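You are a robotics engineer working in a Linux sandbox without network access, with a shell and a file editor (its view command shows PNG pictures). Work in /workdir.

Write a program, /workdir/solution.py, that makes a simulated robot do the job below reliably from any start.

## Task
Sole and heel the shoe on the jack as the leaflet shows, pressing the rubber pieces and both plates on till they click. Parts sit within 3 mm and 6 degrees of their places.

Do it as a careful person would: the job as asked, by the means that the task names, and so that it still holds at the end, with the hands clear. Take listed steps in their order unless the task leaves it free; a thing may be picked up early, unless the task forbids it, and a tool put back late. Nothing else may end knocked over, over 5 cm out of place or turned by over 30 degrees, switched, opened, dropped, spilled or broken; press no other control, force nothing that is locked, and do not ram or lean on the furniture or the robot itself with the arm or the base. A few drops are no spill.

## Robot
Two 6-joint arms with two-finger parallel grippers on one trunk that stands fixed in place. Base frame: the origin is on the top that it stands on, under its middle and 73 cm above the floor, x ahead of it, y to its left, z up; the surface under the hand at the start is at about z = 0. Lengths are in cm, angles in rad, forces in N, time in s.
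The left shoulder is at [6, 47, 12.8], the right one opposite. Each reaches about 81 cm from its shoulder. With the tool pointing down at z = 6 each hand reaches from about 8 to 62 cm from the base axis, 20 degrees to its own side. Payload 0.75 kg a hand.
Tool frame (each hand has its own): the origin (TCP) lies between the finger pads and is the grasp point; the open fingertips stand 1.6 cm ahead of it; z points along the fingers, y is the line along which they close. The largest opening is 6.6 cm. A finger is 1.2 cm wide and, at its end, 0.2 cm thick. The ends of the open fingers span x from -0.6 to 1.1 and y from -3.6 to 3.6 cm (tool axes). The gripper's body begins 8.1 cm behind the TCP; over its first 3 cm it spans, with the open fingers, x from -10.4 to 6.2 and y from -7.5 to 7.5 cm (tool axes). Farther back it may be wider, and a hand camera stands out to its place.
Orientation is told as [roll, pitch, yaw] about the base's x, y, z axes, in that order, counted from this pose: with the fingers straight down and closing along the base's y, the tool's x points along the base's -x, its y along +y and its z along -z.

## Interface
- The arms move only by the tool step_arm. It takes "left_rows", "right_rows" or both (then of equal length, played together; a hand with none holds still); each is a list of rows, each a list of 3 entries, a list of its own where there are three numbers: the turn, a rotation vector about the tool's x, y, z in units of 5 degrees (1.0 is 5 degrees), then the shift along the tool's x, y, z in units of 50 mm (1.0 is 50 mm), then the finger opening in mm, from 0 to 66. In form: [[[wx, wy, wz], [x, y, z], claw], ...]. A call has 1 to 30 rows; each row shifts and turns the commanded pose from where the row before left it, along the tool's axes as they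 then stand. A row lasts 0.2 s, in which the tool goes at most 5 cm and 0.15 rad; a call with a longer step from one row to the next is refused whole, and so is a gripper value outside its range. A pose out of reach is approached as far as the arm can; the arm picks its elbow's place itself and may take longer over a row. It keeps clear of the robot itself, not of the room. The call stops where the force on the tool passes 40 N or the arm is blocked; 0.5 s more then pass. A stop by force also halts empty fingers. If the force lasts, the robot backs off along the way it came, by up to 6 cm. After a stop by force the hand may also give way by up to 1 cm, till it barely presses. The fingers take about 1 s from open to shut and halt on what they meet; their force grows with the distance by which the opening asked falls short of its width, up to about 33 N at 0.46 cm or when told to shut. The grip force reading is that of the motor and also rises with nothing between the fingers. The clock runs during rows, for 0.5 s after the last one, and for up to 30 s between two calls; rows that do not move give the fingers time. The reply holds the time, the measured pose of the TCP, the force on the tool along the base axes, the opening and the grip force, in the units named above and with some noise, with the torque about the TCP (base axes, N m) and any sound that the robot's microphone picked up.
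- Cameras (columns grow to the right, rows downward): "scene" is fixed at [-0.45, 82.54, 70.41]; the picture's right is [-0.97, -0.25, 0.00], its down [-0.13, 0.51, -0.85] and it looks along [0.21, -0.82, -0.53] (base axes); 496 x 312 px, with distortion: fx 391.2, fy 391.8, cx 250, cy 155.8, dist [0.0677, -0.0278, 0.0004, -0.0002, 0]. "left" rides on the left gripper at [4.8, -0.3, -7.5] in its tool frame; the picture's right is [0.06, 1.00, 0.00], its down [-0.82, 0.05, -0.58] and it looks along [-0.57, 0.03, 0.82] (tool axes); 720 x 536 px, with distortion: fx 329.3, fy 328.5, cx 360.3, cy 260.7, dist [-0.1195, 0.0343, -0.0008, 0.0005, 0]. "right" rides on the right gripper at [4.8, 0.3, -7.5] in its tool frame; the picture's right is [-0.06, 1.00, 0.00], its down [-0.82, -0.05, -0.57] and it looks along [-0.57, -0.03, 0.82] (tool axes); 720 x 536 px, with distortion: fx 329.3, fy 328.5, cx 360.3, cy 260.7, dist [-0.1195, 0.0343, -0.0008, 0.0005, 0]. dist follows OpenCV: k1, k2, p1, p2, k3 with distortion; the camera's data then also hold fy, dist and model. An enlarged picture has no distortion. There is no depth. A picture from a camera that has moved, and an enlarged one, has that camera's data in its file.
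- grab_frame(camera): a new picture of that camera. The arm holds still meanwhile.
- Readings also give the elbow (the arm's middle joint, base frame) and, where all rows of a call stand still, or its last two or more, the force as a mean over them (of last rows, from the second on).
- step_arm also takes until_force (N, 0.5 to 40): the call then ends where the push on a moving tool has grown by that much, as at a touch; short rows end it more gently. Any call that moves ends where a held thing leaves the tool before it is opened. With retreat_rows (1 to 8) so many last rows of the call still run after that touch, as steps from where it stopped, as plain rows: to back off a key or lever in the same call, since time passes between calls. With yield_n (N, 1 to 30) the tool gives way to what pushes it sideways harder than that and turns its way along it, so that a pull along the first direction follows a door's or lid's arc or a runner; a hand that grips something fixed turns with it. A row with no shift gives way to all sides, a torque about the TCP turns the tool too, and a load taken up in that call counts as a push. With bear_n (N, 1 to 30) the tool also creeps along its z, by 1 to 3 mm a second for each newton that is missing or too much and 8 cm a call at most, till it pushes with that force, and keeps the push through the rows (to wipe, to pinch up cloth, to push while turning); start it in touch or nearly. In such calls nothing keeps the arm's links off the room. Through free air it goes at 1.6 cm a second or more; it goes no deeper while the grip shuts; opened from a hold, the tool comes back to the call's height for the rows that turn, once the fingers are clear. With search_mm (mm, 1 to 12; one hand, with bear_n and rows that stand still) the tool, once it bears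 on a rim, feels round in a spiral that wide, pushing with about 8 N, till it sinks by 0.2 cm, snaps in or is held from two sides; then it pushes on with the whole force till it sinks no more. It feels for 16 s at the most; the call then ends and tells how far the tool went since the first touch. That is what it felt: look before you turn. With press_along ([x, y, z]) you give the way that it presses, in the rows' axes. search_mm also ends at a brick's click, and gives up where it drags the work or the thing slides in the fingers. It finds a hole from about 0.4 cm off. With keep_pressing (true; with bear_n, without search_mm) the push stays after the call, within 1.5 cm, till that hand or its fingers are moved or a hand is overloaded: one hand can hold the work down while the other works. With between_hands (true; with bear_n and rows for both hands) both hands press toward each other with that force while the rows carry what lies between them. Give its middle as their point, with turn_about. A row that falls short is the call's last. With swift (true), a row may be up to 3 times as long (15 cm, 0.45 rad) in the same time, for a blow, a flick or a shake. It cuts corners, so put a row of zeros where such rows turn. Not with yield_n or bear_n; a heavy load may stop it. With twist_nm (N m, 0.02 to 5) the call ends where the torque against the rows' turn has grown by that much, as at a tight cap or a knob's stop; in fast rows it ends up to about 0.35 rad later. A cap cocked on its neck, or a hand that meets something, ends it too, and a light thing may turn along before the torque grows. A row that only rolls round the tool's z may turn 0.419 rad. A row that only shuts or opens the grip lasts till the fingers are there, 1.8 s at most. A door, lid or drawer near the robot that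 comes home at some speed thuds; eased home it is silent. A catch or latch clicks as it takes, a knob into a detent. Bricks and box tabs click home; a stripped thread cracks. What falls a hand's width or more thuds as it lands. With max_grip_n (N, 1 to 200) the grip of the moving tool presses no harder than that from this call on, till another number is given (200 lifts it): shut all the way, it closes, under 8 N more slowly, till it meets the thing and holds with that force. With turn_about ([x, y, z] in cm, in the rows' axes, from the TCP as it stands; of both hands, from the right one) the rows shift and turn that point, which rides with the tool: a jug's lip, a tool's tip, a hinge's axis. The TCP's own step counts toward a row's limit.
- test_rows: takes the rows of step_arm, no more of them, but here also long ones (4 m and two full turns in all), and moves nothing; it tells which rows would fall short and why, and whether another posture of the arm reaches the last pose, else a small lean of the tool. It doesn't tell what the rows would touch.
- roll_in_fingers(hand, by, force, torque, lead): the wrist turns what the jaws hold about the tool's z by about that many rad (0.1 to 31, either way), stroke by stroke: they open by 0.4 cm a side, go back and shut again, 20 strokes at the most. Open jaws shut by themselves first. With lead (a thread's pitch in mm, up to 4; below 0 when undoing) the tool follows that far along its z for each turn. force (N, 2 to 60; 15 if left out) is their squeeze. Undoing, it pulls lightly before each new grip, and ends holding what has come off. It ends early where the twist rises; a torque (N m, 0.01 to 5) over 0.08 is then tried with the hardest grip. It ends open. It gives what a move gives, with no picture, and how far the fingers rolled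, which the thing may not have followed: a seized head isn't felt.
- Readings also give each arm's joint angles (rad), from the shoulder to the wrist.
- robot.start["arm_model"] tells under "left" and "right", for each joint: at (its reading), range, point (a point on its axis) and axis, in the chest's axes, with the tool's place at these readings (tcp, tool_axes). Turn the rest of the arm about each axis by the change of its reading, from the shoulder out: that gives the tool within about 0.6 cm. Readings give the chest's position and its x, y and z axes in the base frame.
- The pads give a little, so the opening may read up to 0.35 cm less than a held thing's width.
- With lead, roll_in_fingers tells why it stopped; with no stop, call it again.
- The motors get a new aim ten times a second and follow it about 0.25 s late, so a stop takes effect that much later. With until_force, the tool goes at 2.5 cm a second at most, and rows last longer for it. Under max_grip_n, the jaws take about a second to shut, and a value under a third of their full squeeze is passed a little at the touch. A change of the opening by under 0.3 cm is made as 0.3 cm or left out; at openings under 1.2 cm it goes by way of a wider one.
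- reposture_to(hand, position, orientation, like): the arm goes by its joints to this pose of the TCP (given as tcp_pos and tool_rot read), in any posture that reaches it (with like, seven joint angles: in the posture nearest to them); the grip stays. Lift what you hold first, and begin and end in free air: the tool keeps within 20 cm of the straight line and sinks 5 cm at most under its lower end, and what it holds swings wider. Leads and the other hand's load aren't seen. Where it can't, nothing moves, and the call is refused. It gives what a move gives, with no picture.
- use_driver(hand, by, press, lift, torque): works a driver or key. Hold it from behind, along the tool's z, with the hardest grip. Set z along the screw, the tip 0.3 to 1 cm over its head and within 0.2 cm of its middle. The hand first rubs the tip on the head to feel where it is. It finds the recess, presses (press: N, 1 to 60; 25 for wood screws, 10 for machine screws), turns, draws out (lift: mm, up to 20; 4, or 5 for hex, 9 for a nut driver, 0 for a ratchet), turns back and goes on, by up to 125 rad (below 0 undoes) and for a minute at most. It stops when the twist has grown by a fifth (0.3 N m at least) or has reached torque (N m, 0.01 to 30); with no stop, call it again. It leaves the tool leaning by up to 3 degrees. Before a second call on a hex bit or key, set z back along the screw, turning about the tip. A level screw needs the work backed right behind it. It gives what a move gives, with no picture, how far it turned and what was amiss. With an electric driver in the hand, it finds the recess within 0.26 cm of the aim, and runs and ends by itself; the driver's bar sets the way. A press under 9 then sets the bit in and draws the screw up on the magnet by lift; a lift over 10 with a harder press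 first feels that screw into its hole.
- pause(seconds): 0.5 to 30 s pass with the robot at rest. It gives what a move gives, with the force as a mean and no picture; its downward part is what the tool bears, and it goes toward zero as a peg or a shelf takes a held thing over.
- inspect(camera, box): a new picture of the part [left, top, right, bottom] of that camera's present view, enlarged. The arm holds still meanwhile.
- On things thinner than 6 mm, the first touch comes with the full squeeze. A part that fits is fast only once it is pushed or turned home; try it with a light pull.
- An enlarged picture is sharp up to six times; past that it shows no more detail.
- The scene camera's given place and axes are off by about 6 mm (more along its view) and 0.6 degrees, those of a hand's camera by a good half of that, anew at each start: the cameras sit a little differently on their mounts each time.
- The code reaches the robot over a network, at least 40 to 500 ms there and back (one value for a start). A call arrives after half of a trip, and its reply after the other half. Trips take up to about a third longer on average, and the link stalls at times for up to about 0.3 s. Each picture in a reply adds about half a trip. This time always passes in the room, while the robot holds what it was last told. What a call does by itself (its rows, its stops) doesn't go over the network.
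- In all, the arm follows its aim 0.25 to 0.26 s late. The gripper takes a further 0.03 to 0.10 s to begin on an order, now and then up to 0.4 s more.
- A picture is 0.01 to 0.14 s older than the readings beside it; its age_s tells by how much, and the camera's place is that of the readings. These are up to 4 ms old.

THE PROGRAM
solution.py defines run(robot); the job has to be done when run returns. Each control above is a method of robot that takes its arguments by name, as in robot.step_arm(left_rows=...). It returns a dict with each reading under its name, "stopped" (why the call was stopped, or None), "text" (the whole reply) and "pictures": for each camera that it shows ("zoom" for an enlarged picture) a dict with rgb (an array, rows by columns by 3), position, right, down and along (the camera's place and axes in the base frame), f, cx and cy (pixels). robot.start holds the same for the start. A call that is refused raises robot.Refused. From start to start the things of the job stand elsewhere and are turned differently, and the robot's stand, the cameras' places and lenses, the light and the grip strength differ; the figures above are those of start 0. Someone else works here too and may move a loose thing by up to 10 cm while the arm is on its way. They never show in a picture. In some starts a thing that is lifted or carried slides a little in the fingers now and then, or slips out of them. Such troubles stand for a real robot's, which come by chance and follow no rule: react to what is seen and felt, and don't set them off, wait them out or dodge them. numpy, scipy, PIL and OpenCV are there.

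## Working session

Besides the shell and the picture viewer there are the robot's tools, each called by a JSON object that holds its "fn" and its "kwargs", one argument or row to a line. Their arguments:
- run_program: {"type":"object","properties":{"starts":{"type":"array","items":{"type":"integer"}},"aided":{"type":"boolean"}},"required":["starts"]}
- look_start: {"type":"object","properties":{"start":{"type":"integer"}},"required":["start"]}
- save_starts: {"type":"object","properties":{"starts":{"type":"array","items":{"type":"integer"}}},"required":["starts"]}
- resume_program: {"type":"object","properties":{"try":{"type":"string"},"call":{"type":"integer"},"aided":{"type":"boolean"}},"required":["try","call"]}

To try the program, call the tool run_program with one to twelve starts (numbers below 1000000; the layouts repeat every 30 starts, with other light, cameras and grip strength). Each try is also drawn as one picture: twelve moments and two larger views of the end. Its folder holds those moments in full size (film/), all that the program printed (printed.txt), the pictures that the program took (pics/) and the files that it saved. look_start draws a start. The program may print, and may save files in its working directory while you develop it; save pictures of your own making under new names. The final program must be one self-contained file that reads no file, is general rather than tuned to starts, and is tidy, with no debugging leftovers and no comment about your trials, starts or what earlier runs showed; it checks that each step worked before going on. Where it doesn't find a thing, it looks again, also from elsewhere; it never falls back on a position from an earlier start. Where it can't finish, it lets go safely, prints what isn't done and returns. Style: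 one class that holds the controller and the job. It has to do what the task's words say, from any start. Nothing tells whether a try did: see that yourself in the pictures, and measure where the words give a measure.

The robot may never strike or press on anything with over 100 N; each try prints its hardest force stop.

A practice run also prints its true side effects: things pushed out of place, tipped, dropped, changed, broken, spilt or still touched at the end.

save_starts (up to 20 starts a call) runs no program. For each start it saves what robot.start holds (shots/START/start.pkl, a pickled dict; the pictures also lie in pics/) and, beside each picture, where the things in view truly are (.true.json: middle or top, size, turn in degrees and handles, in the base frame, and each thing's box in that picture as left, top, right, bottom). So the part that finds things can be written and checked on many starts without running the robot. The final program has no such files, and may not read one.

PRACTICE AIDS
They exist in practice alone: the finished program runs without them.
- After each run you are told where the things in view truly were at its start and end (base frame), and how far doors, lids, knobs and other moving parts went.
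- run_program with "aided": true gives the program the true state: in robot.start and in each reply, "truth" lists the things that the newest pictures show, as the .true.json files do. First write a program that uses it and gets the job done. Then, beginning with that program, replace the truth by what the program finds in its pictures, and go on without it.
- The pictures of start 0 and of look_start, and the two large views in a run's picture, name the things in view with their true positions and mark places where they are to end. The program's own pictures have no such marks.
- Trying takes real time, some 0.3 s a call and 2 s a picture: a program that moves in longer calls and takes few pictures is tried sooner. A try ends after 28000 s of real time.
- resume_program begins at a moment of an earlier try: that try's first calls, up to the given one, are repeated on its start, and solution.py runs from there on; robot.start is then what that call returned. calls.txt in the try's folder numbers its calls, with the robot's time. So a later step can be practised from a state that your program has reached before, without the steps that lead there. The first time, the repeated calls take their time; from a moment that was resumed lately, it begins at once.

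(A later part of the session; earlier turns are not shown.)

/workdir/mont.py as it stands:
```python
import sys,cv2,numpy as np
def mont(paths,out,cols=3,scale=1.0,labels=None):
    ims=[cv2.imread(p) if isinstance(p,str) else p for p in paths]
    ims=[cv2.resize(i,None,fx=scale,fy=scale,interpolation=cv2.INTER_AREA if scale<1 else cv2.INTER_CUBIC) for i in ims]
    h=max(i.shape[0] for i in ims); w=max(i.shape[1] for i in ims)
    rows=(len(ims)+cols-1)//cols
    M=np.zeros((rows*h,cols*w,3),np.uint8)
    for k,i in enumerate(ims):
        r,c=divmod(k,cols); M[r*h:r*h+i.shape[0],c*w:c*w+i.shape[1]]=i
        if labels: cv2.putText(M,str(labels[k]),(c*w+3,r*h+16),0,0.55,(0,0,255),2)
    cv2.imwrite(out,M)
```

{"fn": "run_program", "kwargs": {
  "starts": [180,181,182,183,184,185,186,187,188,189,190,191]
}}

```text
start 180: the program ran to its end; ended at 976 s after 571 calls; force stops 0; side effects: none; picture: runs/048_start180/film.png
truly, at the start (base frame, cm): steel shank middle [40.0, 4.9, 0.3], turned -137.0 degrees; cork filler middle [28.2, 26.1, 2.0], turned -73.0 degrees; leather outsole middle [12.9, 15.5, 1.2], turned 155.0 degrees; brown heel lift middle [25.0, -25.0, 2.1], turned -101.0 degrees; tan heel lift middle [34.2, -26.8, 2.1], turned -101.0 degrees; brown heel lift middle [32.4, -35.8, 2.1], turned -101.0 degrees; tan heel lift middle [23.2, -34.0, 2.1], turned -101.0 degrees; rubber heel piece middle [21.4, -43.0, 2.1], turned -101.0 degrees; brass heel plate middle [31.1, -42.3, 1.8], turned -101.0 degrees; steel toe plate middle [30.1, -47.9, 2.0], turned -101.0 degrees; rubber grip pad middle [30.9, 17.3, 1.8], turned -73.0 degrees; lasted shoe middle [27.5, -6.0, 10.3], turned -90.0 degrees; heel parts board middle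 [27.7, -35.1, 0.9], turned -101.0 degrees; leaflet middle [57.0, -24.6, 13.3], turned -93.0 degrees; sole parts board middle [22.0, 25.8, 1.8], turned -73.0 degrees
truly, at the end (base frame, cm): steel shank middle [27.9, -4.1, 13.9], turned -90.0 degrees; cork filler middle [27.4, -11.8, 14.8], turned -90.0 degrees; leather outsole middle [27.6, -5.9, 14.4], turned -90.0 degrees; brown heel lift middle [27.5, 3.0, 14.0], turned -90.0 degrees; tan heel lift middle [27.5, 3.0, 15.5], turned -90.0 degrees; brown heel lift middle [27.5, 3.0, 15.0], turned -90.0 degrees; tan heel lift middle [27.5, 3.0, 14.5], turned -90.0 degrees; rubber heel piece middle [27.5, 3.0, 16.1], turned -91.0 degrees; brass heel plate middle [27.5, 5.0, 16.3], turned -91.0 degrees; steel toe plate middle [27.2, -17.0, 15.7], turned -90.0 degrees; rubber grip pad middle [27.5, -11.6, 15.5], turned -90.0 degrees; heel parts board middle [27.7, -35.1, 0.9], turned -101.0 degrees; sole parts board middle [22.0, 25.8, 1.8], turned -73.0 degrees; leaflet middle [57.0, -24.6, 13.3], turned -93.0 degrees
All parts are on the shoe, and the rubber pieces and plates have clicked.

start 181: the program ran to its end; ended at 1247 s after 583 calls; force stops 0; side effects: none; picture: runs/048_start181/film.png
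truly, at the start (base frame, cm): steel shank middle [40.0, 41.2, 0.9], turned 179.0 degrees; cork filler middle [37.0, 32.5, 2.0], turned -90.0 degrees; leather outsole middle [17.1, 27.8, 0.8], turned -76.0 degrees; brown heel lift middle [24.0, -17.1, 2.1], turned -107.0 degrees; tan heel lift middle [32.9, -19.8, 2.1], turned -107.0 degrees; brown heel lift middle [30.2, -28.6, 2.1], turned -107.0 degrees; tan heel lift middle [21.3, -25.9, 2.1], turned -107.0 degrees; rubber heel piece middle [18.6, -34.7, 2.1], turned -107.0 degrees; brass heel plate middle [28.3, -34.9, 1.8], turned -107.0 degrees; steel toe plate middle [26.7, -40.4, 2.0], turned -107.0 degrees; rubber grip pad middle [37.0, 23.3, 1.8], turned -90.0 degrees; lasted shoe middle [27.5, 4.0, 10.3], turned -90.0 degrees; heel parts board middle [25.7, -27.4, 0.9], turned -107.0 degrees; leaflet middle [54.0, -11.6, 13.3], turned -79.0 degrees; sole parts board middle [31.0, 34.0, 1.8], turned -90.0 degrees
truly, at the end (base frame, cm): steel shank middle [27.8, 5.8, 13.9], turned -90.0 degrees; cork filler middle [27.4, -2.0, 14.8], turned -91.0 degrees; leather outsole middle [27.4, 4.0, 14.4], turned -90.0 degrees; brown heel lift middle [27.5, 12.9, 14.0], turned -90.0 degrees; tan heel lift middle [27.5, 13.0, 15.5], turned -90.0 degrees; brown heel lift middle [27.6, 12.9, 15.0], turned -90.0 degrees; tan heel lift middle [27.5, 12.9, 14.5], turned -90.0 degrees; rubber heel piece middle [27.5, 12.9, 16.1], turned -90.0 degrees; brass heel plate middle [27.5, 14.9, 16.3], turned -90.0 degrees; steel toe plate middle [27.1, -7.0, 15.7], turned -91.0 degrees; rubber grip pad middle [27.4, -1.6, 15.5], turned -91.0 degrees; sole parts board middle [31.0, 34.0, 1.8], turned -90.0 degrees;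 heel parts board middle [25.7, -27.4, 0.9], turned -107.0 degrees
Setback: the steel shank is not where it was.
All parts are on the shoe, and the rubber pieces and plates have clicked.

start 182: the program ran to its end; ended at 1063 s after 520 calls; force stops 0; side effects: none; picture: runs/048_start182/film.png
truly, at the start (base frame, cm): steel shank middle [45.5, 7.8, 0.3], turned 143.0 degrees; cork filler middle [47.6, 22.8, 2.0], turned -102.0 degrees; leather outsole middle [30.1, 32.3, 1.2], turned -11.0 degrees; brown heel lift middle [23.4, -30.4, 2.1], turned -84.0 degrees; tan heel lift middle [32.7, -29.4, 2.1], turned -84.0 degrees; brown heel lift middle [33.7, -38.6, 2.1], turned -84.0 degrees; tan heel lift middle [24.4, -39.6, 2.1], turned -84.0 degrees; rubber heel piece middle [25.3, -48.7, 2.1], turned -84.0 degrees; brass heel plate middle [34.4, -45.1, 1.8], turned -84.0 degrees; steel toe plate middle [35.1, -50.8, 2.0], turned -84.0 degrees; rubber grip pad middle [45.7, 13.8, 1.8], turned -102.0 degrees; lasted shoe middle [27.5, -6.0, 10.3], turned -90.0 degrees; heel parts board middle [29.1, -39.3, 0.9], turned -84.0 degrees; leaflet middle [56.0, -33.8, 13.3], turned -100.0 degrees; sole parts board middle [42.0, 25.5, 1.8], turned -102.0 degrees
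truly, at the end (base frame, cm): steel shank middle [27.8, -4.1, 13.9], turned -90.0 degrees; leather outsole middle [27.5, -6.0, 14.4], turned -91.0 degrees; rubber heel piece middle [27.5, 2.9, 16.1], turned -90.0 degrees; brass heel plate middle [27.5, 4.9, 16.3], turned -89.0 degrees; steel toe plate middle [27.0, -17.0, 15.7], turned -91.0 degrees; rubber grip pad middle [27.4, -11.6, 15.5], turned -91.0 degrees; heel parts board middle [29.0, -39.3, 0.9], turned -84.0 degrees; leaflet middle [56.0, -33.8, 13.3], turned -100.0 degrees; sole parts board middle [42.0, 25.5, 1.8], turned -102.0 degrees
All parts are on the shoe, and the rubber pieces and plates have clicked.

start 183: the program ran to its end; ended at 1793 s after 950 calls; force stops 0; side effects: none; picture: runs/048_start183/film.png
truly, at the start (base frame, cm): steel shank middle [41.3, 35.5, 0.7], turned 162.0 degrees; cork filler middle [36.5, 36.8, 2.8], turned 90.0 degrees; leather outsole middle [17.2, 27.4, 2.2], turned 35.0 degrees; brown heel lift middle [19.0, -17.2, 2.1], turned -91.0 degrees; tan heel lift middle [28.4, -17.4, 2.1], turned -91.0 degrees; brown heel lift middle [28.1, -26.6, 2.1], turned -91.0 degrees; tan heel lift middle [18.7, -26.4, 2.1], turned -91.0 degrees; rubber heel piece middle [18.5, -35.6, 2.1], turned -91.0 degrees; brass heel plate middle [27.9, -33.2, 1.8], turned -91.0 degrees; steel toe plate middle [27.9, -38.9, 2.0], turned -91.0 degrees; rubber grip pad middle [37.0, 23.3, 1.8], turned -90.0 degrees; lasted shoe middle [27.5, 4.0, 10.3], turned -90.0 degrees; leaflet middle [52.7, -13.8, 13.3], turned -95.0 degrees; sole parts board middle [31.0, 34.0, 1.8], turned -90.0 degrees; heel parts board middle [23.4, -26.7, 0.9], turned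 -91.0 degrees
truly, at the end (base frame, cm): cork filler middle [27.4, -1.8, 14.8], turned 90.0 degrees; leather outsole middle [27.5, 4.0, 14.4], turned -90.0 degrees; brown heel lift middle [27.5, 13.0, 14.0], turned -90.0 degrees; tan heel lift middle [27.5, 13.0, 15.5], turned -90.0 degrees; brown heel lift middle [27.6, 13.0, 15.0], turned -90.0 degrees; tan heel lift middle [27.6, 13.0, 14.5], turned -90.0 degrees; rubber heel piece middle [27.5, 12.9, 16.1], turned -90.0 degrees; brass heel plate middle [27.5, 15.0, 16.3], turned -89.0 degrees; steel toe plate middle [27.1, -7.0, 15.7], turned -90.0 degrees; rubber grip pad middle [27.5, -1.6, 15.5], turned -90.0 degrees; sole parts board middle [30.8, 34.0, 1.8], turned -89.0 degrees; heel parts board middle [23.4, -26.7, 0.9], turned -92.0 degrees
Setback: the steel shank has moved.
Setback: the cork filler has moved.
Setback: the cork filler is not where it was.
Setback: the fingers missed the cork filler.
Setback: the fingers missed the cork filler.
Setback: the fingers missed the cork filler.
Setback: the fingers missed the cork filler.
Setback: the steel toe plate did not go onto its pins.
Setback: the steel toe plate did not go onto its pins.
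All parts are on the shoe, and the rubber pieces and plates have clicked.

start 184: the program ran to its end; ended at 1357 s after 622 calls; force stops 0; side effects: none; picture: runs/048_start184/film.png
truly, at the start (base frame, cm): steel shank middle [30.0, 51.3, 1.1], turned -55.0 degrees; cork filler middle [38.4, 45.6, 2.0], turned -69.0 degrees; leather outsole middle [24.9, 31.9, 1.2], turned -179.0 degrees; brown heel lift middle [19.7, -14.3, 2.1], turned -113.0 degrees; tan heel lift middle [28.3, -18.0, 2.1], turned -113.0 degrees; brown heel lift middle [24.7, -26.5, 2.1], turned -113.0 degrees; tan heel lift middle [16.1, -22.8, 2.1], turned -113.0 degrees; rubber heel piece middle [12.4, -31.2, 2.1], turned -113.0 degrees; brass heel plate middle [22.1, -32.5, 1.8], turned -113.0 degrees; steel toe plate middle [20.0, -37.8, 2.0], turned -113.0 degrees; rubber grip pad middle [41.8, 37.0, 1.8], turned -69.0 degrees; lasted shoe middle [22.5, 9.0, 10.3], turned -90.0 degrees; sole parts board middle [32.3, 44.8, 1.8], turned -69.0 degrees; heel parts board middle [20.3, -24.8, 0.9], turned -113.0 degrees; leaflet middle [49.3, -14.8, 13.3], turned -99.0 degrees
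truly, at the end (base frame, cm): steel shank middle [22.9, 10.9, 13.9], turned -90.0 degrees; cork filler middle [22.4, 3.1, 14.8], turned -90.0 degrees; leather outsole middle [22.5, 9.0, 14.4], turned -90.0 degrees; brown heel lift middle [22.5, 17.9, 14.0], turned -91.0 degrees; tan heel lift middle [22.6, 17.9, 14.5], turned -91.0 degrees; brown heel lift middle [22.5, 17.9, 15.0], turned -91.0 degrees; tan heel lift middle [22.5, 17.9, 15.5], turned -90.0 degrees; rubber heel piece middle [22.5, 17.9, 16.1], turned -90.0 degrees; brass heel plate middle [22.5, 19.9, 16.3], turned -90.0 degrees; steel toe plate middle [22.1, -2.0, 15.7], turned -91.0 degrees; rubber grip pad middle [22.5, 3.4, 15.5], turned -90.0 degrees; sole parts board middle [32.5, 44.6, 1.8], turned -69.0 degrees; heel parts board middle [20.4, -25.0, 0.9], turned -113.0 degrees; lasted shoe middle [22.5, 9.0, 10.3], turned -90.0 degrees
Setback: the brass heel plate has slipped out.
All parts are on the shoe, and the rubber pieces and plates have clicked.

start 185: the program ran to its end; ended at 1147 s after 702 calls; force stops 0; side effects: none; picture: runs/048_start185/film.png
truly, at the start (base frame, cm): steel shank middle [28.4, 19.2, 0.7], turned -144.0 degrees; cork filler middle [41.6, 33.8, 2.0], turned -91.0 degrees; leather outsole middle [26.8, 43.7, 1.2], turned -39.0 degrees; brown heel lift middle [24.9, -20.4, 2.1], turned -101.0 degrees; tan heel lift middle [34.1, -22.3, 2.1], turned -101.0 degrees; brown heel lift middle [32.3, -31.3, 2.1], turned -101.0 degrees; tan heel lift middle [23.1, -29.4, 2.1], turned -101.0 degrees; rubber heel piece middle [21.3, -38.5, 2.1], turned -101.0 degrees; brass heel plate middle [31.0, -37.7, 1.8], turned -101.0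 degrees; steel toe plate middle [30.0, -43.4, 2.0], turned -101.0 degrees; rubber grip pad middle [41.4, 24.6, 1.8], turned -91.0 degrees; lasted shoe middle [27.5, 4.0, 10.3], turned -90.0 degrees; sole parts board middle [35.7, 35.4, 1.8], turned -91.0 degrees; heel parts board middle [27.7, -30.5, 0.9], turned -101.0 degrees; leaflet middle [61.5, -14.6, 13.3], turned -93.0 degrees
truly, at the end (base frame, cm): steel shank middle [27.9, 5.9, 13.9], turned 90.0 degrees; cork filler middle [27.4, -1.9, 14.8], turned -90.0 degrees; leather outsole middle [27.5, 4.0, 14.4], turned -90.0 degrees; brown heel lift middle [27.6, 12.9, 14.0], turned -90.0 degrees; tan heel lift middle [27.5, 12.9, 15.5], turned -90.0 degrees; brown heel lift middle [27.5, 12.9, 15.0], turned -90.0 degrees; tan heel lift middle [27.5, 12.9, 14.5], turned -90.0 degrees; rubber heel piece middle [27.5, 12.9, 16.1], turned -90.0 degrees; brass heel plate middle [27.5, 14.9, 16.3], turned -90.0 degrees; steel toe plate middle [27.1, -7.0, 15.7], turned -90.0 degrees; rubber grip pad middle [27.4, -1.6, 15.5], turned -90.0 degrees; sole parts board middle [35.7, 35.4, 1.8], turned -91.0 degrees; heel parts board middle [27.7, -30.5, 0.9], turned -101.0 degrees
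Setback: the leather outsole does not sit.
All parts are on the shoe, and the rubber pieces and plates have clicked.

start 186: the program ran to its end; ended at 1018 s after 616 calls; force stops 0; side effects: none; picture: runs/048_start186/film.png
truly, at the start (base frame, cm): steel shank middle [42.9, 40.7, 0.7], turned -136.0 degrees; cork filler middle [41.4, 32.3, 1.5], turned -68.0 degrees; leather outsole middle [22.1, 33.4, 0.8], turned 110.0 degrees; brown heel lift middle [19.8, -16.5, 2.1], turned -88.0 degrees; tan heel lift middle [29.2, -16.2, 2.1], turned -88.0 degrees; brown heel lift middle [29.5, -25.4, 2.1], turned -88.0 degrees; tan heel lift middle [20.1, -25.7, 2.1], turned -88.0 degrees; rubber heel piece middle [20.5, -34.9, 2.1], turned -88.0 degrees; brass heel plate middle [29.8, -31.9, 1.8], turned -88.0 degrees; steel toe plate middle [30.1, -37.7, 2.0], turned -88.0 degrees; rubber grip pad middle [43.7, 27.2, 1.8], turned -69.0 degrees; lasted shoe middle [27.5, 4.0, 10.3], turned -90.0 degrees; sole parts board middle [34.2, 35.0, 1.8], turned -69.0 degrees; heel parts board middle [24.8, -25.7, 0.9], turned -88.0 degrees
truly, at the end (base frame, cm): steel shank middle [27.8, 5.9, 13.9], turned -90.0 degrees; cork filler middle [27.4, -1.8, 14.8], turned -90.0 degrees; leather outsole middle [27.5, 4.0, 14.4], turned -90.0 degrees; brown heel lift middle [27.5, 12.9, 15.0], turned -90.0 degrees; tan heel lift middle [27.5, 12.9, 15.5], turned -90.0 degrees; brown heel lift middle [27.5, 12.9, 14.0], turned -90.0 degrees; tan heel lift middle [27.5, 12.9, 14.5], turned -90.0 degrees; rubber heel piece middle [27.5, 12.9, 16.1], turned -89.0 degrees; brass heel plate middle [27.5, 14.9, 16.3], turned -89.0 degrees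; steel toe plate middle [27.1, -7.0, 15.7], turned -90.0 degrees; rubber grip pad middle [27.5, -1.6, 15.5], turned -91.0 degrees; sole parts board middle [34.3, 34.9, 1.8], turned -69.0 degrees; heel parts board middle [24.9, -25.7, 0.9], turned -88.0 degrees
All parts are on the shoe, and the rubber pieces and plates have clicked.

start 187: the program ran to its end; ended at 1183 s after 585 calls; force stops 0; side effects: none; picture: runs/048_start187/film.png
truly, at the start (base frame, cm): steel shank middle [40.6, 17.1, 0.3], turned 21.0 degrees; cork filler middle [42.4, 38.0, 2.0], turned -81.0 degrees; leather outsole middle [26.7, 45.7, 1.2], turned 83.0 degrees; brown heel lift middle [22.4, -16.3, 2.1], turned -101.0 degrees; tan heel lift middle [31.6, -18.2, 2.1], turned -101.0 degrees; brown heel lift middle [29.8, -27.2, 2.1], turned -101.0 degrees; tan heel lift middle [20.6, -25.3, 2.1], turned -101.0 degrees; rubber heel piece middle [18.7, -34.3, 2.1], turned -101.0 degrees; brass heel plate middle [28.5, -33.6, 1.8], turned -101.0 degrees; steel toe plate middle [27.4, -39.3, 2.0], turned -101.0 degrees; rubber grip pad middle [43.8, 28.9, 1.8], turned -81.0 degrees; lasted shoe middle [27.5, 4.0, 10.3], turned -90.0 degrees; heel parts board middle [25.1, -26.4, 0.9], turned -101.0 degrees; leaflet middle [50.8, -30.6, 13.3], turned -90.0 degrees; sole parts board middle [36.3, 38.6, 1.8], turned -81.0 degrees
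truly, at the end (base frame, cm): steel shank middle [27.9, 5.9, 13.9], turned -91.0 degrees; leather outsole middle [27.5, 4.0, 14.4], turned -90.0 degrees; brown heel lift middle [27.5, 12.9, 15.0], turned -90.0 degrees; tan heel lift middle [27.5, 12.9, 15.5], turned -90.0 degrees; brown heel lift middle [27.5, 12.9, 14.0], turned -90.0 degrees; tan heel lift middle [27.5, 12.9, 14.5], turned -90.0 degrees; rubber heel piece middle [27.5, 12.9, 16.1], turned -90.0 degrees; brass heel plate middle [27.5, 14.9, 16.3], turned -90.0 degrees; steel toe plate middle [27.1, -7.0, 15.7], turned -90.0 degrees; rubber grip pad middle [27.4, -1.6, 15.5], turned -90.0 degrees; sole parts board middle [36.2, 38.6, 1.8], turned -81.0 degrees; leaflet middle [50.8, -30.6, 13.3], turned -90.0 degrees; heel parts board middle [25.1, -26.4, 0.9], turned -101.0 degrees
Setback: the fingers came down on the rubber heel piece.
All parts are on the shoe, and the rubber pieces and plates have clicked.

start 188: the program ran to its end; ended at 1048 s after 634 calls; force stops 0; side effects: none; picture: runs/048_start188/film.png
truly, at the start (base frame, cm): steel shank middle [41.7, 6.0, 0.3], turned -146.0 degrees; cork filler middle [25.5, 23.5, 2.0], turned -98.0 degrees; leather outsole middle [30.5, 40.1, 0.9], turned -63.0 degrees; brown heel lift middle [27.2, -30.5, 2.1], turned -103.0 degrees; tan heel lift middle [36.4, -32.7, 2.1], turned -103.0 degrees; brown heel lift middle [34.2, -41.7, 2.1], turned -103.0 degrees; tan heel lift middle [25.1, -39.5, 2.1], turned -103.0 degrees; rubber heel piece middle [23.0, -48.4, 2.1], turned -103.0 degrees; brass heel plate middle [32.7, -48.1, 1.8], turned -103.0 degrees; steel toe plate middle [31.5, -53.7, 2.0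], turned -103.0 degrees; rubber grip pad middle [24.2, 14.4, 1.8], turned -98.0 degrees; lasted shoe middle [27.5, -6.0, 10.3], turned -90.0 degrees; heel parts board middle [29.6, -40.8, 0.9], turned -103.0 degrees; leaflet middle [61.9, -26.9, 13.3], turned -91.0 degrees; sole parts board middle [19.8, 25.8, 1.8], turned -98.0 degrees
truly, at the end (base frame, cm): steel shank middle [27.8, -4.1, 13.9], turned -90.0 degrees; cork filler middle [27.3, -11.8, 14.8], turned -90.0 degrees; leather outsole middle [27.4, -6.0, 14.4], turned -91.0 degrees; brown heel lift middle [27.5, 3.0, 14.0], turned -91.0 degrees; tan heel lift middle [27.5, 3.0, 15.5], turned -91.0 degrees; brown heel lift middle [27.5, 3.0, 15.0], turned -90.0 degrees; tan heel lift middle [27.5, 3.0, 14.5], turned -91.0 degrees; rubber heel piece middle [27.5, 2.9, 16.1], turned -91.0 degrees; brass heel plate middle [27.5, 5.0, 16.3], turned -91.0 degrees; steel toe plate middle [27.0, -17.0, 15.7], turned -91.0 degrees; rubber grip pad middle [27.3, -11.6, 15.5], turned -90.0 degrees; heel parts board middle [29.6, -40.8, 0.9], turned -103.0 degrees; sole parts board middle [19.8, 25.8, 1.8], turned -98.0 degrees
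Setback: the leather outsole has slipped out.
Setback: the steel toe plate is not where it was.
Setback: the steel toe plate did not go onto its pins.
All parts are on the shoe, and the rubber pieces and plates have clicked.

start 189: the program ran to its end; ended at 1220 s after 621 calls; force stops 0; side effects: none; picture: runs/048_start189/film.png
truly, at the start (base frame, cm): steel shank middle [43.6, 24.0, 0.3], turned 62.0 degrees; cork filler middle [37.0, 32.5, 2.0], turned -90.0 degrees; leather outsole middle [21.3, 22.0, 0.9], turned -3.0 degrees; brown heel lift middle [17.8, -17.1, 2.1], turned -85.0 degrees; tan heel lift middle [27.2, -16.3, 2.1], turned -85.0 degrees; brown heel lift middle [28.0, -25.5, 2.1], turned -85.0 degrees; tan heel lift middle [18.6, -26.3, 2.1], turned -85.0 degrees; rubber heel piece middle [19.4, -35.5, 2.1], turned -85.0 degrees; brass heel plate middle [28.6, -32.0, 1.8], turned -85.0 degrees; steel toe plate middle [29.1, -37.8, 2.0], turned -85.0 degrees; rubber grip pad middle [37.0, 23.3, 1.8], turned -90.0 degrees; lasted shoe middle [27.5, 4.0, 10.3], turned -90.0 degrees; heel parts board middle [23.3, -26.1, 0.9], turned -85.0 degrees; sole parts board middle [31.0, 34.0, 1.8], turned -90.0 degrees; leaflet middle [61.0, -20.6, 13.3], turned -89.0 degrees
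truly, at the end (base frame, cm): steel shank middle [27.9, 5.9, 13.9], turned 90.0 degrees; cork filler middle [27.4, -1.9, 14.8], turned -90.0 degrees; leather outsole middle [27.5, 4.0, 14.4], turned -90.0 degrees; brown heel lift middle [27.5, 12.9, 14.0], turned -92.0 degrees; tan heel lift middle [27.5, 12.9, 15.5], turned -90.0 degrees; brown heel lift middle [27.5, 12.9, 15.0], turned -90.0 degrees; tan heel lift middle [27.5, 12.9, 14.5], turned -92.0 degrees; rubber heel piece middle [27.5, 12.9, 16.1], turned -90.0 degrees; brass heel plate middle [27.5, 14.9, 16.3], turned -91.0 degrees; steel toe plate middle [27.1, -7.0, 15.7], turned -90.0 degrees; rubber grip pad middle [27.4, -1.7, 15.5], turned -90.0 degrees; sole parts board middle [31.0, 34.0, 1.8], turned -90.0 degrees; heel parts board middle [23.3, -26.1, 0.9], turned -85.0 degrees
All parts are on the shoe, and the rubber pieces and plates have clicked.

start 190: the program ran to its end; ended at 1031 s after 521 calls; force stops 0; side effects: none; picture: runs/048_start190/film.png
truly, at the start (base frame, cm): steel shank middle [41.3, 41.0, 0.3], turned -145.0 degrees; cork filler middle [31.3, 37.9, 2.0], turned -92.0 degrees; leather outsole middle [37.7, 21.6, 1.4], turned 111.0 degrees; brown heel lift middle [17.8, -11.7, 2.1], turned -78.0 degrees; tan heel lift middle [27.0, -9.8, 2.1], turned -78.0 degrees; brown heel lift middle [28.9, -18.8, 2.1], turned -78.0 degrees; tan heel lift middle [19.7, -20.7, 2.1], turned -78.0 degrees; rubber heel piece middle [21.6, -29.7, 2.1], turned -78.0 degrees; brass heel plate middle [30.2, -25.3, 1.8], turned -78.0 degrees; steel toe plate middle [31.5, -30.9, 2.0], turned -78.0 degrees; rubber grip pad middle [31.0, 28.7, 1.8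], turned -92.0 degrees; lasted shoe middle [22.5, 9.0, 10.3], turned -90.0 degrees; heel parts board middle [24.3, -20.0, 0.9], turned -78.0 degrees; sole parts board middle [25.4, 39.5, 1.8], turned -92.0 degrees; leaflet middle [51.7, -21.3, 13.3], turned -93.0 degrees
truly, at the end (base frame, cm): steel shank middle [22.9, 10.9, 13.9], turned -91.0 degrees; cork filler middle [22.3, 3.1, 14.8], turned -91.0 degrees; leather outsole middle [22.4, 9.0, 14.4], turned -91.0 degrees; tan heel lift middle [22.6, 17.9, 15.5], turned -92.0 degrees; brown heel lift middle [22.6, 18.0, 14.0], turned -91.0 degrees; rubber heel piece middle [22.5, 17.9, 16.1], turned -90.0 degrees; steel toe plate middle [22.0, -2.0, 15.7], turned -91.0 degrees; rubber grip pad middle [22.3, 3.4, 15.5], turned -91.0 degrees; sole parts board middle [25.4, 39.5, 1.8], turned -92.0 degrees; leaflet middle [51.7, -21.3, 13.3], turned -93.0 degrees; lasted shoe middle [22.4, 9.0, 10.3], turned -91.0 degrees; heel parts board middle [24.3, -20.0, 0.9], turned -78.0 degrees
Setback: the steel toe plate is not where it was.
Setback: there is no hold on the steel toe plate.
All parts are on the shoe, and the rubber pieces and plates have clicked.

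start 191: the program ran to its end; ended at 1086 s after 623 calls; force stops 0; side effects: none; picture: runs/048_start191/film.png
truly, at the start (base frame, cm): steel shank middle [41.2, 20.1, 0.6], turned -143.0 degrees; cork filler middle [36.5, 21.8, 2.0], turned -108.0 degrees; leather outsole middle [21.7, 29.5, 1.2], turned 163.0 degrees; brown heel lift middle [19.2, -33.2, 2.1], turned -71.0 degrees; tan heel lift middle [28.1, -30.2, 2.1], turned -71.0 degrees; brown heel lift middle [31.0, -38.9, 2.1], turned -71.0 degrees; tan heel lift middle [22.1, -41.9, 2.1], turned -71.0 degrees; rubber heel piece middle [25.0, -50.6, 2.1], turned -71.0 degrees; brass heel plate middle [33.1, -45.1, 1.8], turned -71.0 degrees; steel toe plate middle [35.0, -50.5, 2.0], turned -71.0 degrees; rubber grip pad middle [33.7, 13.1, 1.8], turned -108.0 degrees; lasted shoe middle [27.5, -6.0, 10.3], turned -90.0 degrees; leaflet middle [53.5, -31.8, 13.3], turned -87.0 degrees; heel parts board middle [26.6, -40.6, 0.9], turned -71.0 degrees; sole parts board middle [31.2, 25.1, 1.8], turned -108.0 degrees
truly, at the end (base frame, cm): steel shank middle [27.8, -4.2, 13.9], turned -91.0 degrees; cork filler middle [27.4, -11.9, 14.8], turned -91.0 degrees; leather outsole middle [27.4, -6.0, 14.4], turned -91.0 degrees; brown heel lift middle [27.5, 2.9, 14.0], turned -91.0 degrees; tan heel lift middle [27.5, 2.9, 15.5], turned -91.0 degrees; brown heel lift middle [27.6, 2.9, 15.0], turned -91.0 degrees; tan heel lift middle [27.5, 2.9, 14.5], turned -91.0 degrees; rubber heel piece middle [27.5, 2.9, 16.1], turned -91.0 degrees; brass heel plate middle [27.6, 4.9, 16.3], turned -91.0 degrees; steel toe plate middle [27.0, -17.0, 15.7], turned -90.0 degrees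; rubber grip pad middle [27.3, -11.7, 15.5], turned -91.0 degrees; heel parts board middle [26.5, -40.6, 0.9], turned -72.0 degrees; leaflet middle [53.5, -31.8, 13.3], turned -87.0 degrees; sole parts board middle [31.2, 25.0, 1.8], turned -108.0 degrees
Setback: the steel toe plate did not go onto its pins.
All parts are on the shoe, and the rubber pieces and plates have clicked.
```

```bash
cd /workdir && ls runs/048_start190 runs/048_start190/film && for n in 180 181 182 183 184 185 186 187 188 189 190 191; do echo -n "$n: "; grep -c -i "snap" runs/048_start$n/calls.txt; done; tail -3 runs/048_start190/calls.txt | cut -c1-300
```

```text
runs/048_start190:
calls.txt
film
film.png
pics
printed.txt
solution.py

runs/048_start190/film:
00_0s.png
01_35s.png
02_81s.png
03_105s.png
04_193s.png
05_242s.png
06_335s.png
07_415s.png
08_572s.png
09_718s.png
10_939s.png
11_1031s.png
180: 0
181: 0
182: 0
183: 0
184: 0
185: 0
186: 0
187: 0
188: 0
189: 0
190: 0
191: 0
519 1024.7 s step_arm
520 1025.7 s step_arm
521 1030.4 s step_arm
```

View /workdir/runs/048_start190/film.png

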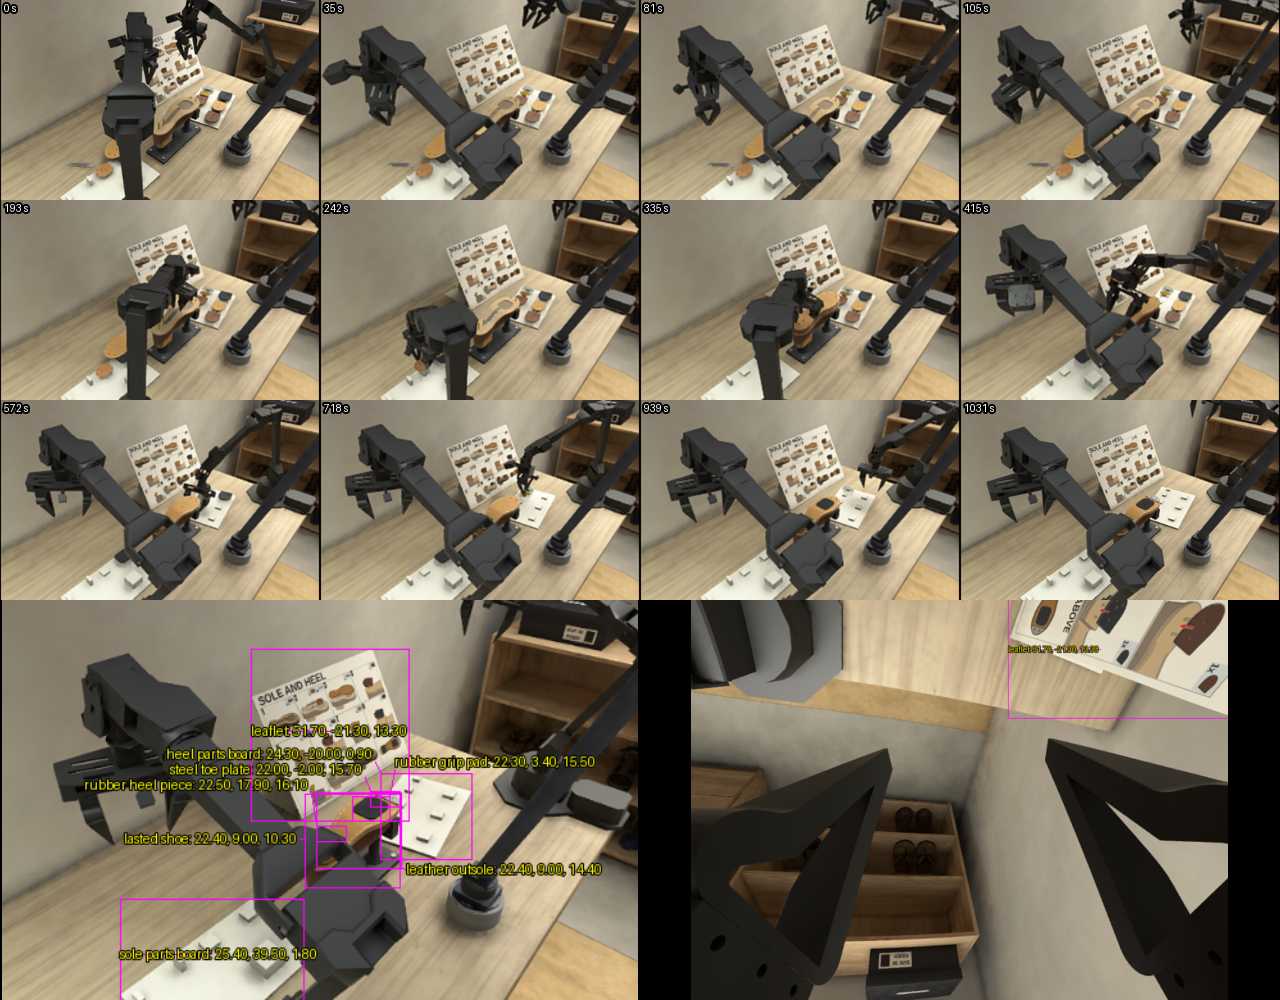

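```bash
cd /workdir && ls runs/048_start190/pics | wc -l; ls runs/048_start190/pics | tail -6; cat > t9.py <<'E'
import glob,sys
from mont import mont
ims=[];names=[]
for r in sorted(glob.glob('runs/%s_start*'%sys.argv[1])):
    p=sorted(glob.glob(r+'/pics/*.png'))
    ims.append(p[-1]);names.append(r[-3:])
mont(ims,'v/a.png',4,0.65,names)
E
python t9.py 048
```

```text
232
552_zoom.json
552_zoom.png
555_zoom.json
555_zoom.png
561_zoom.json
561_zoom.png
```

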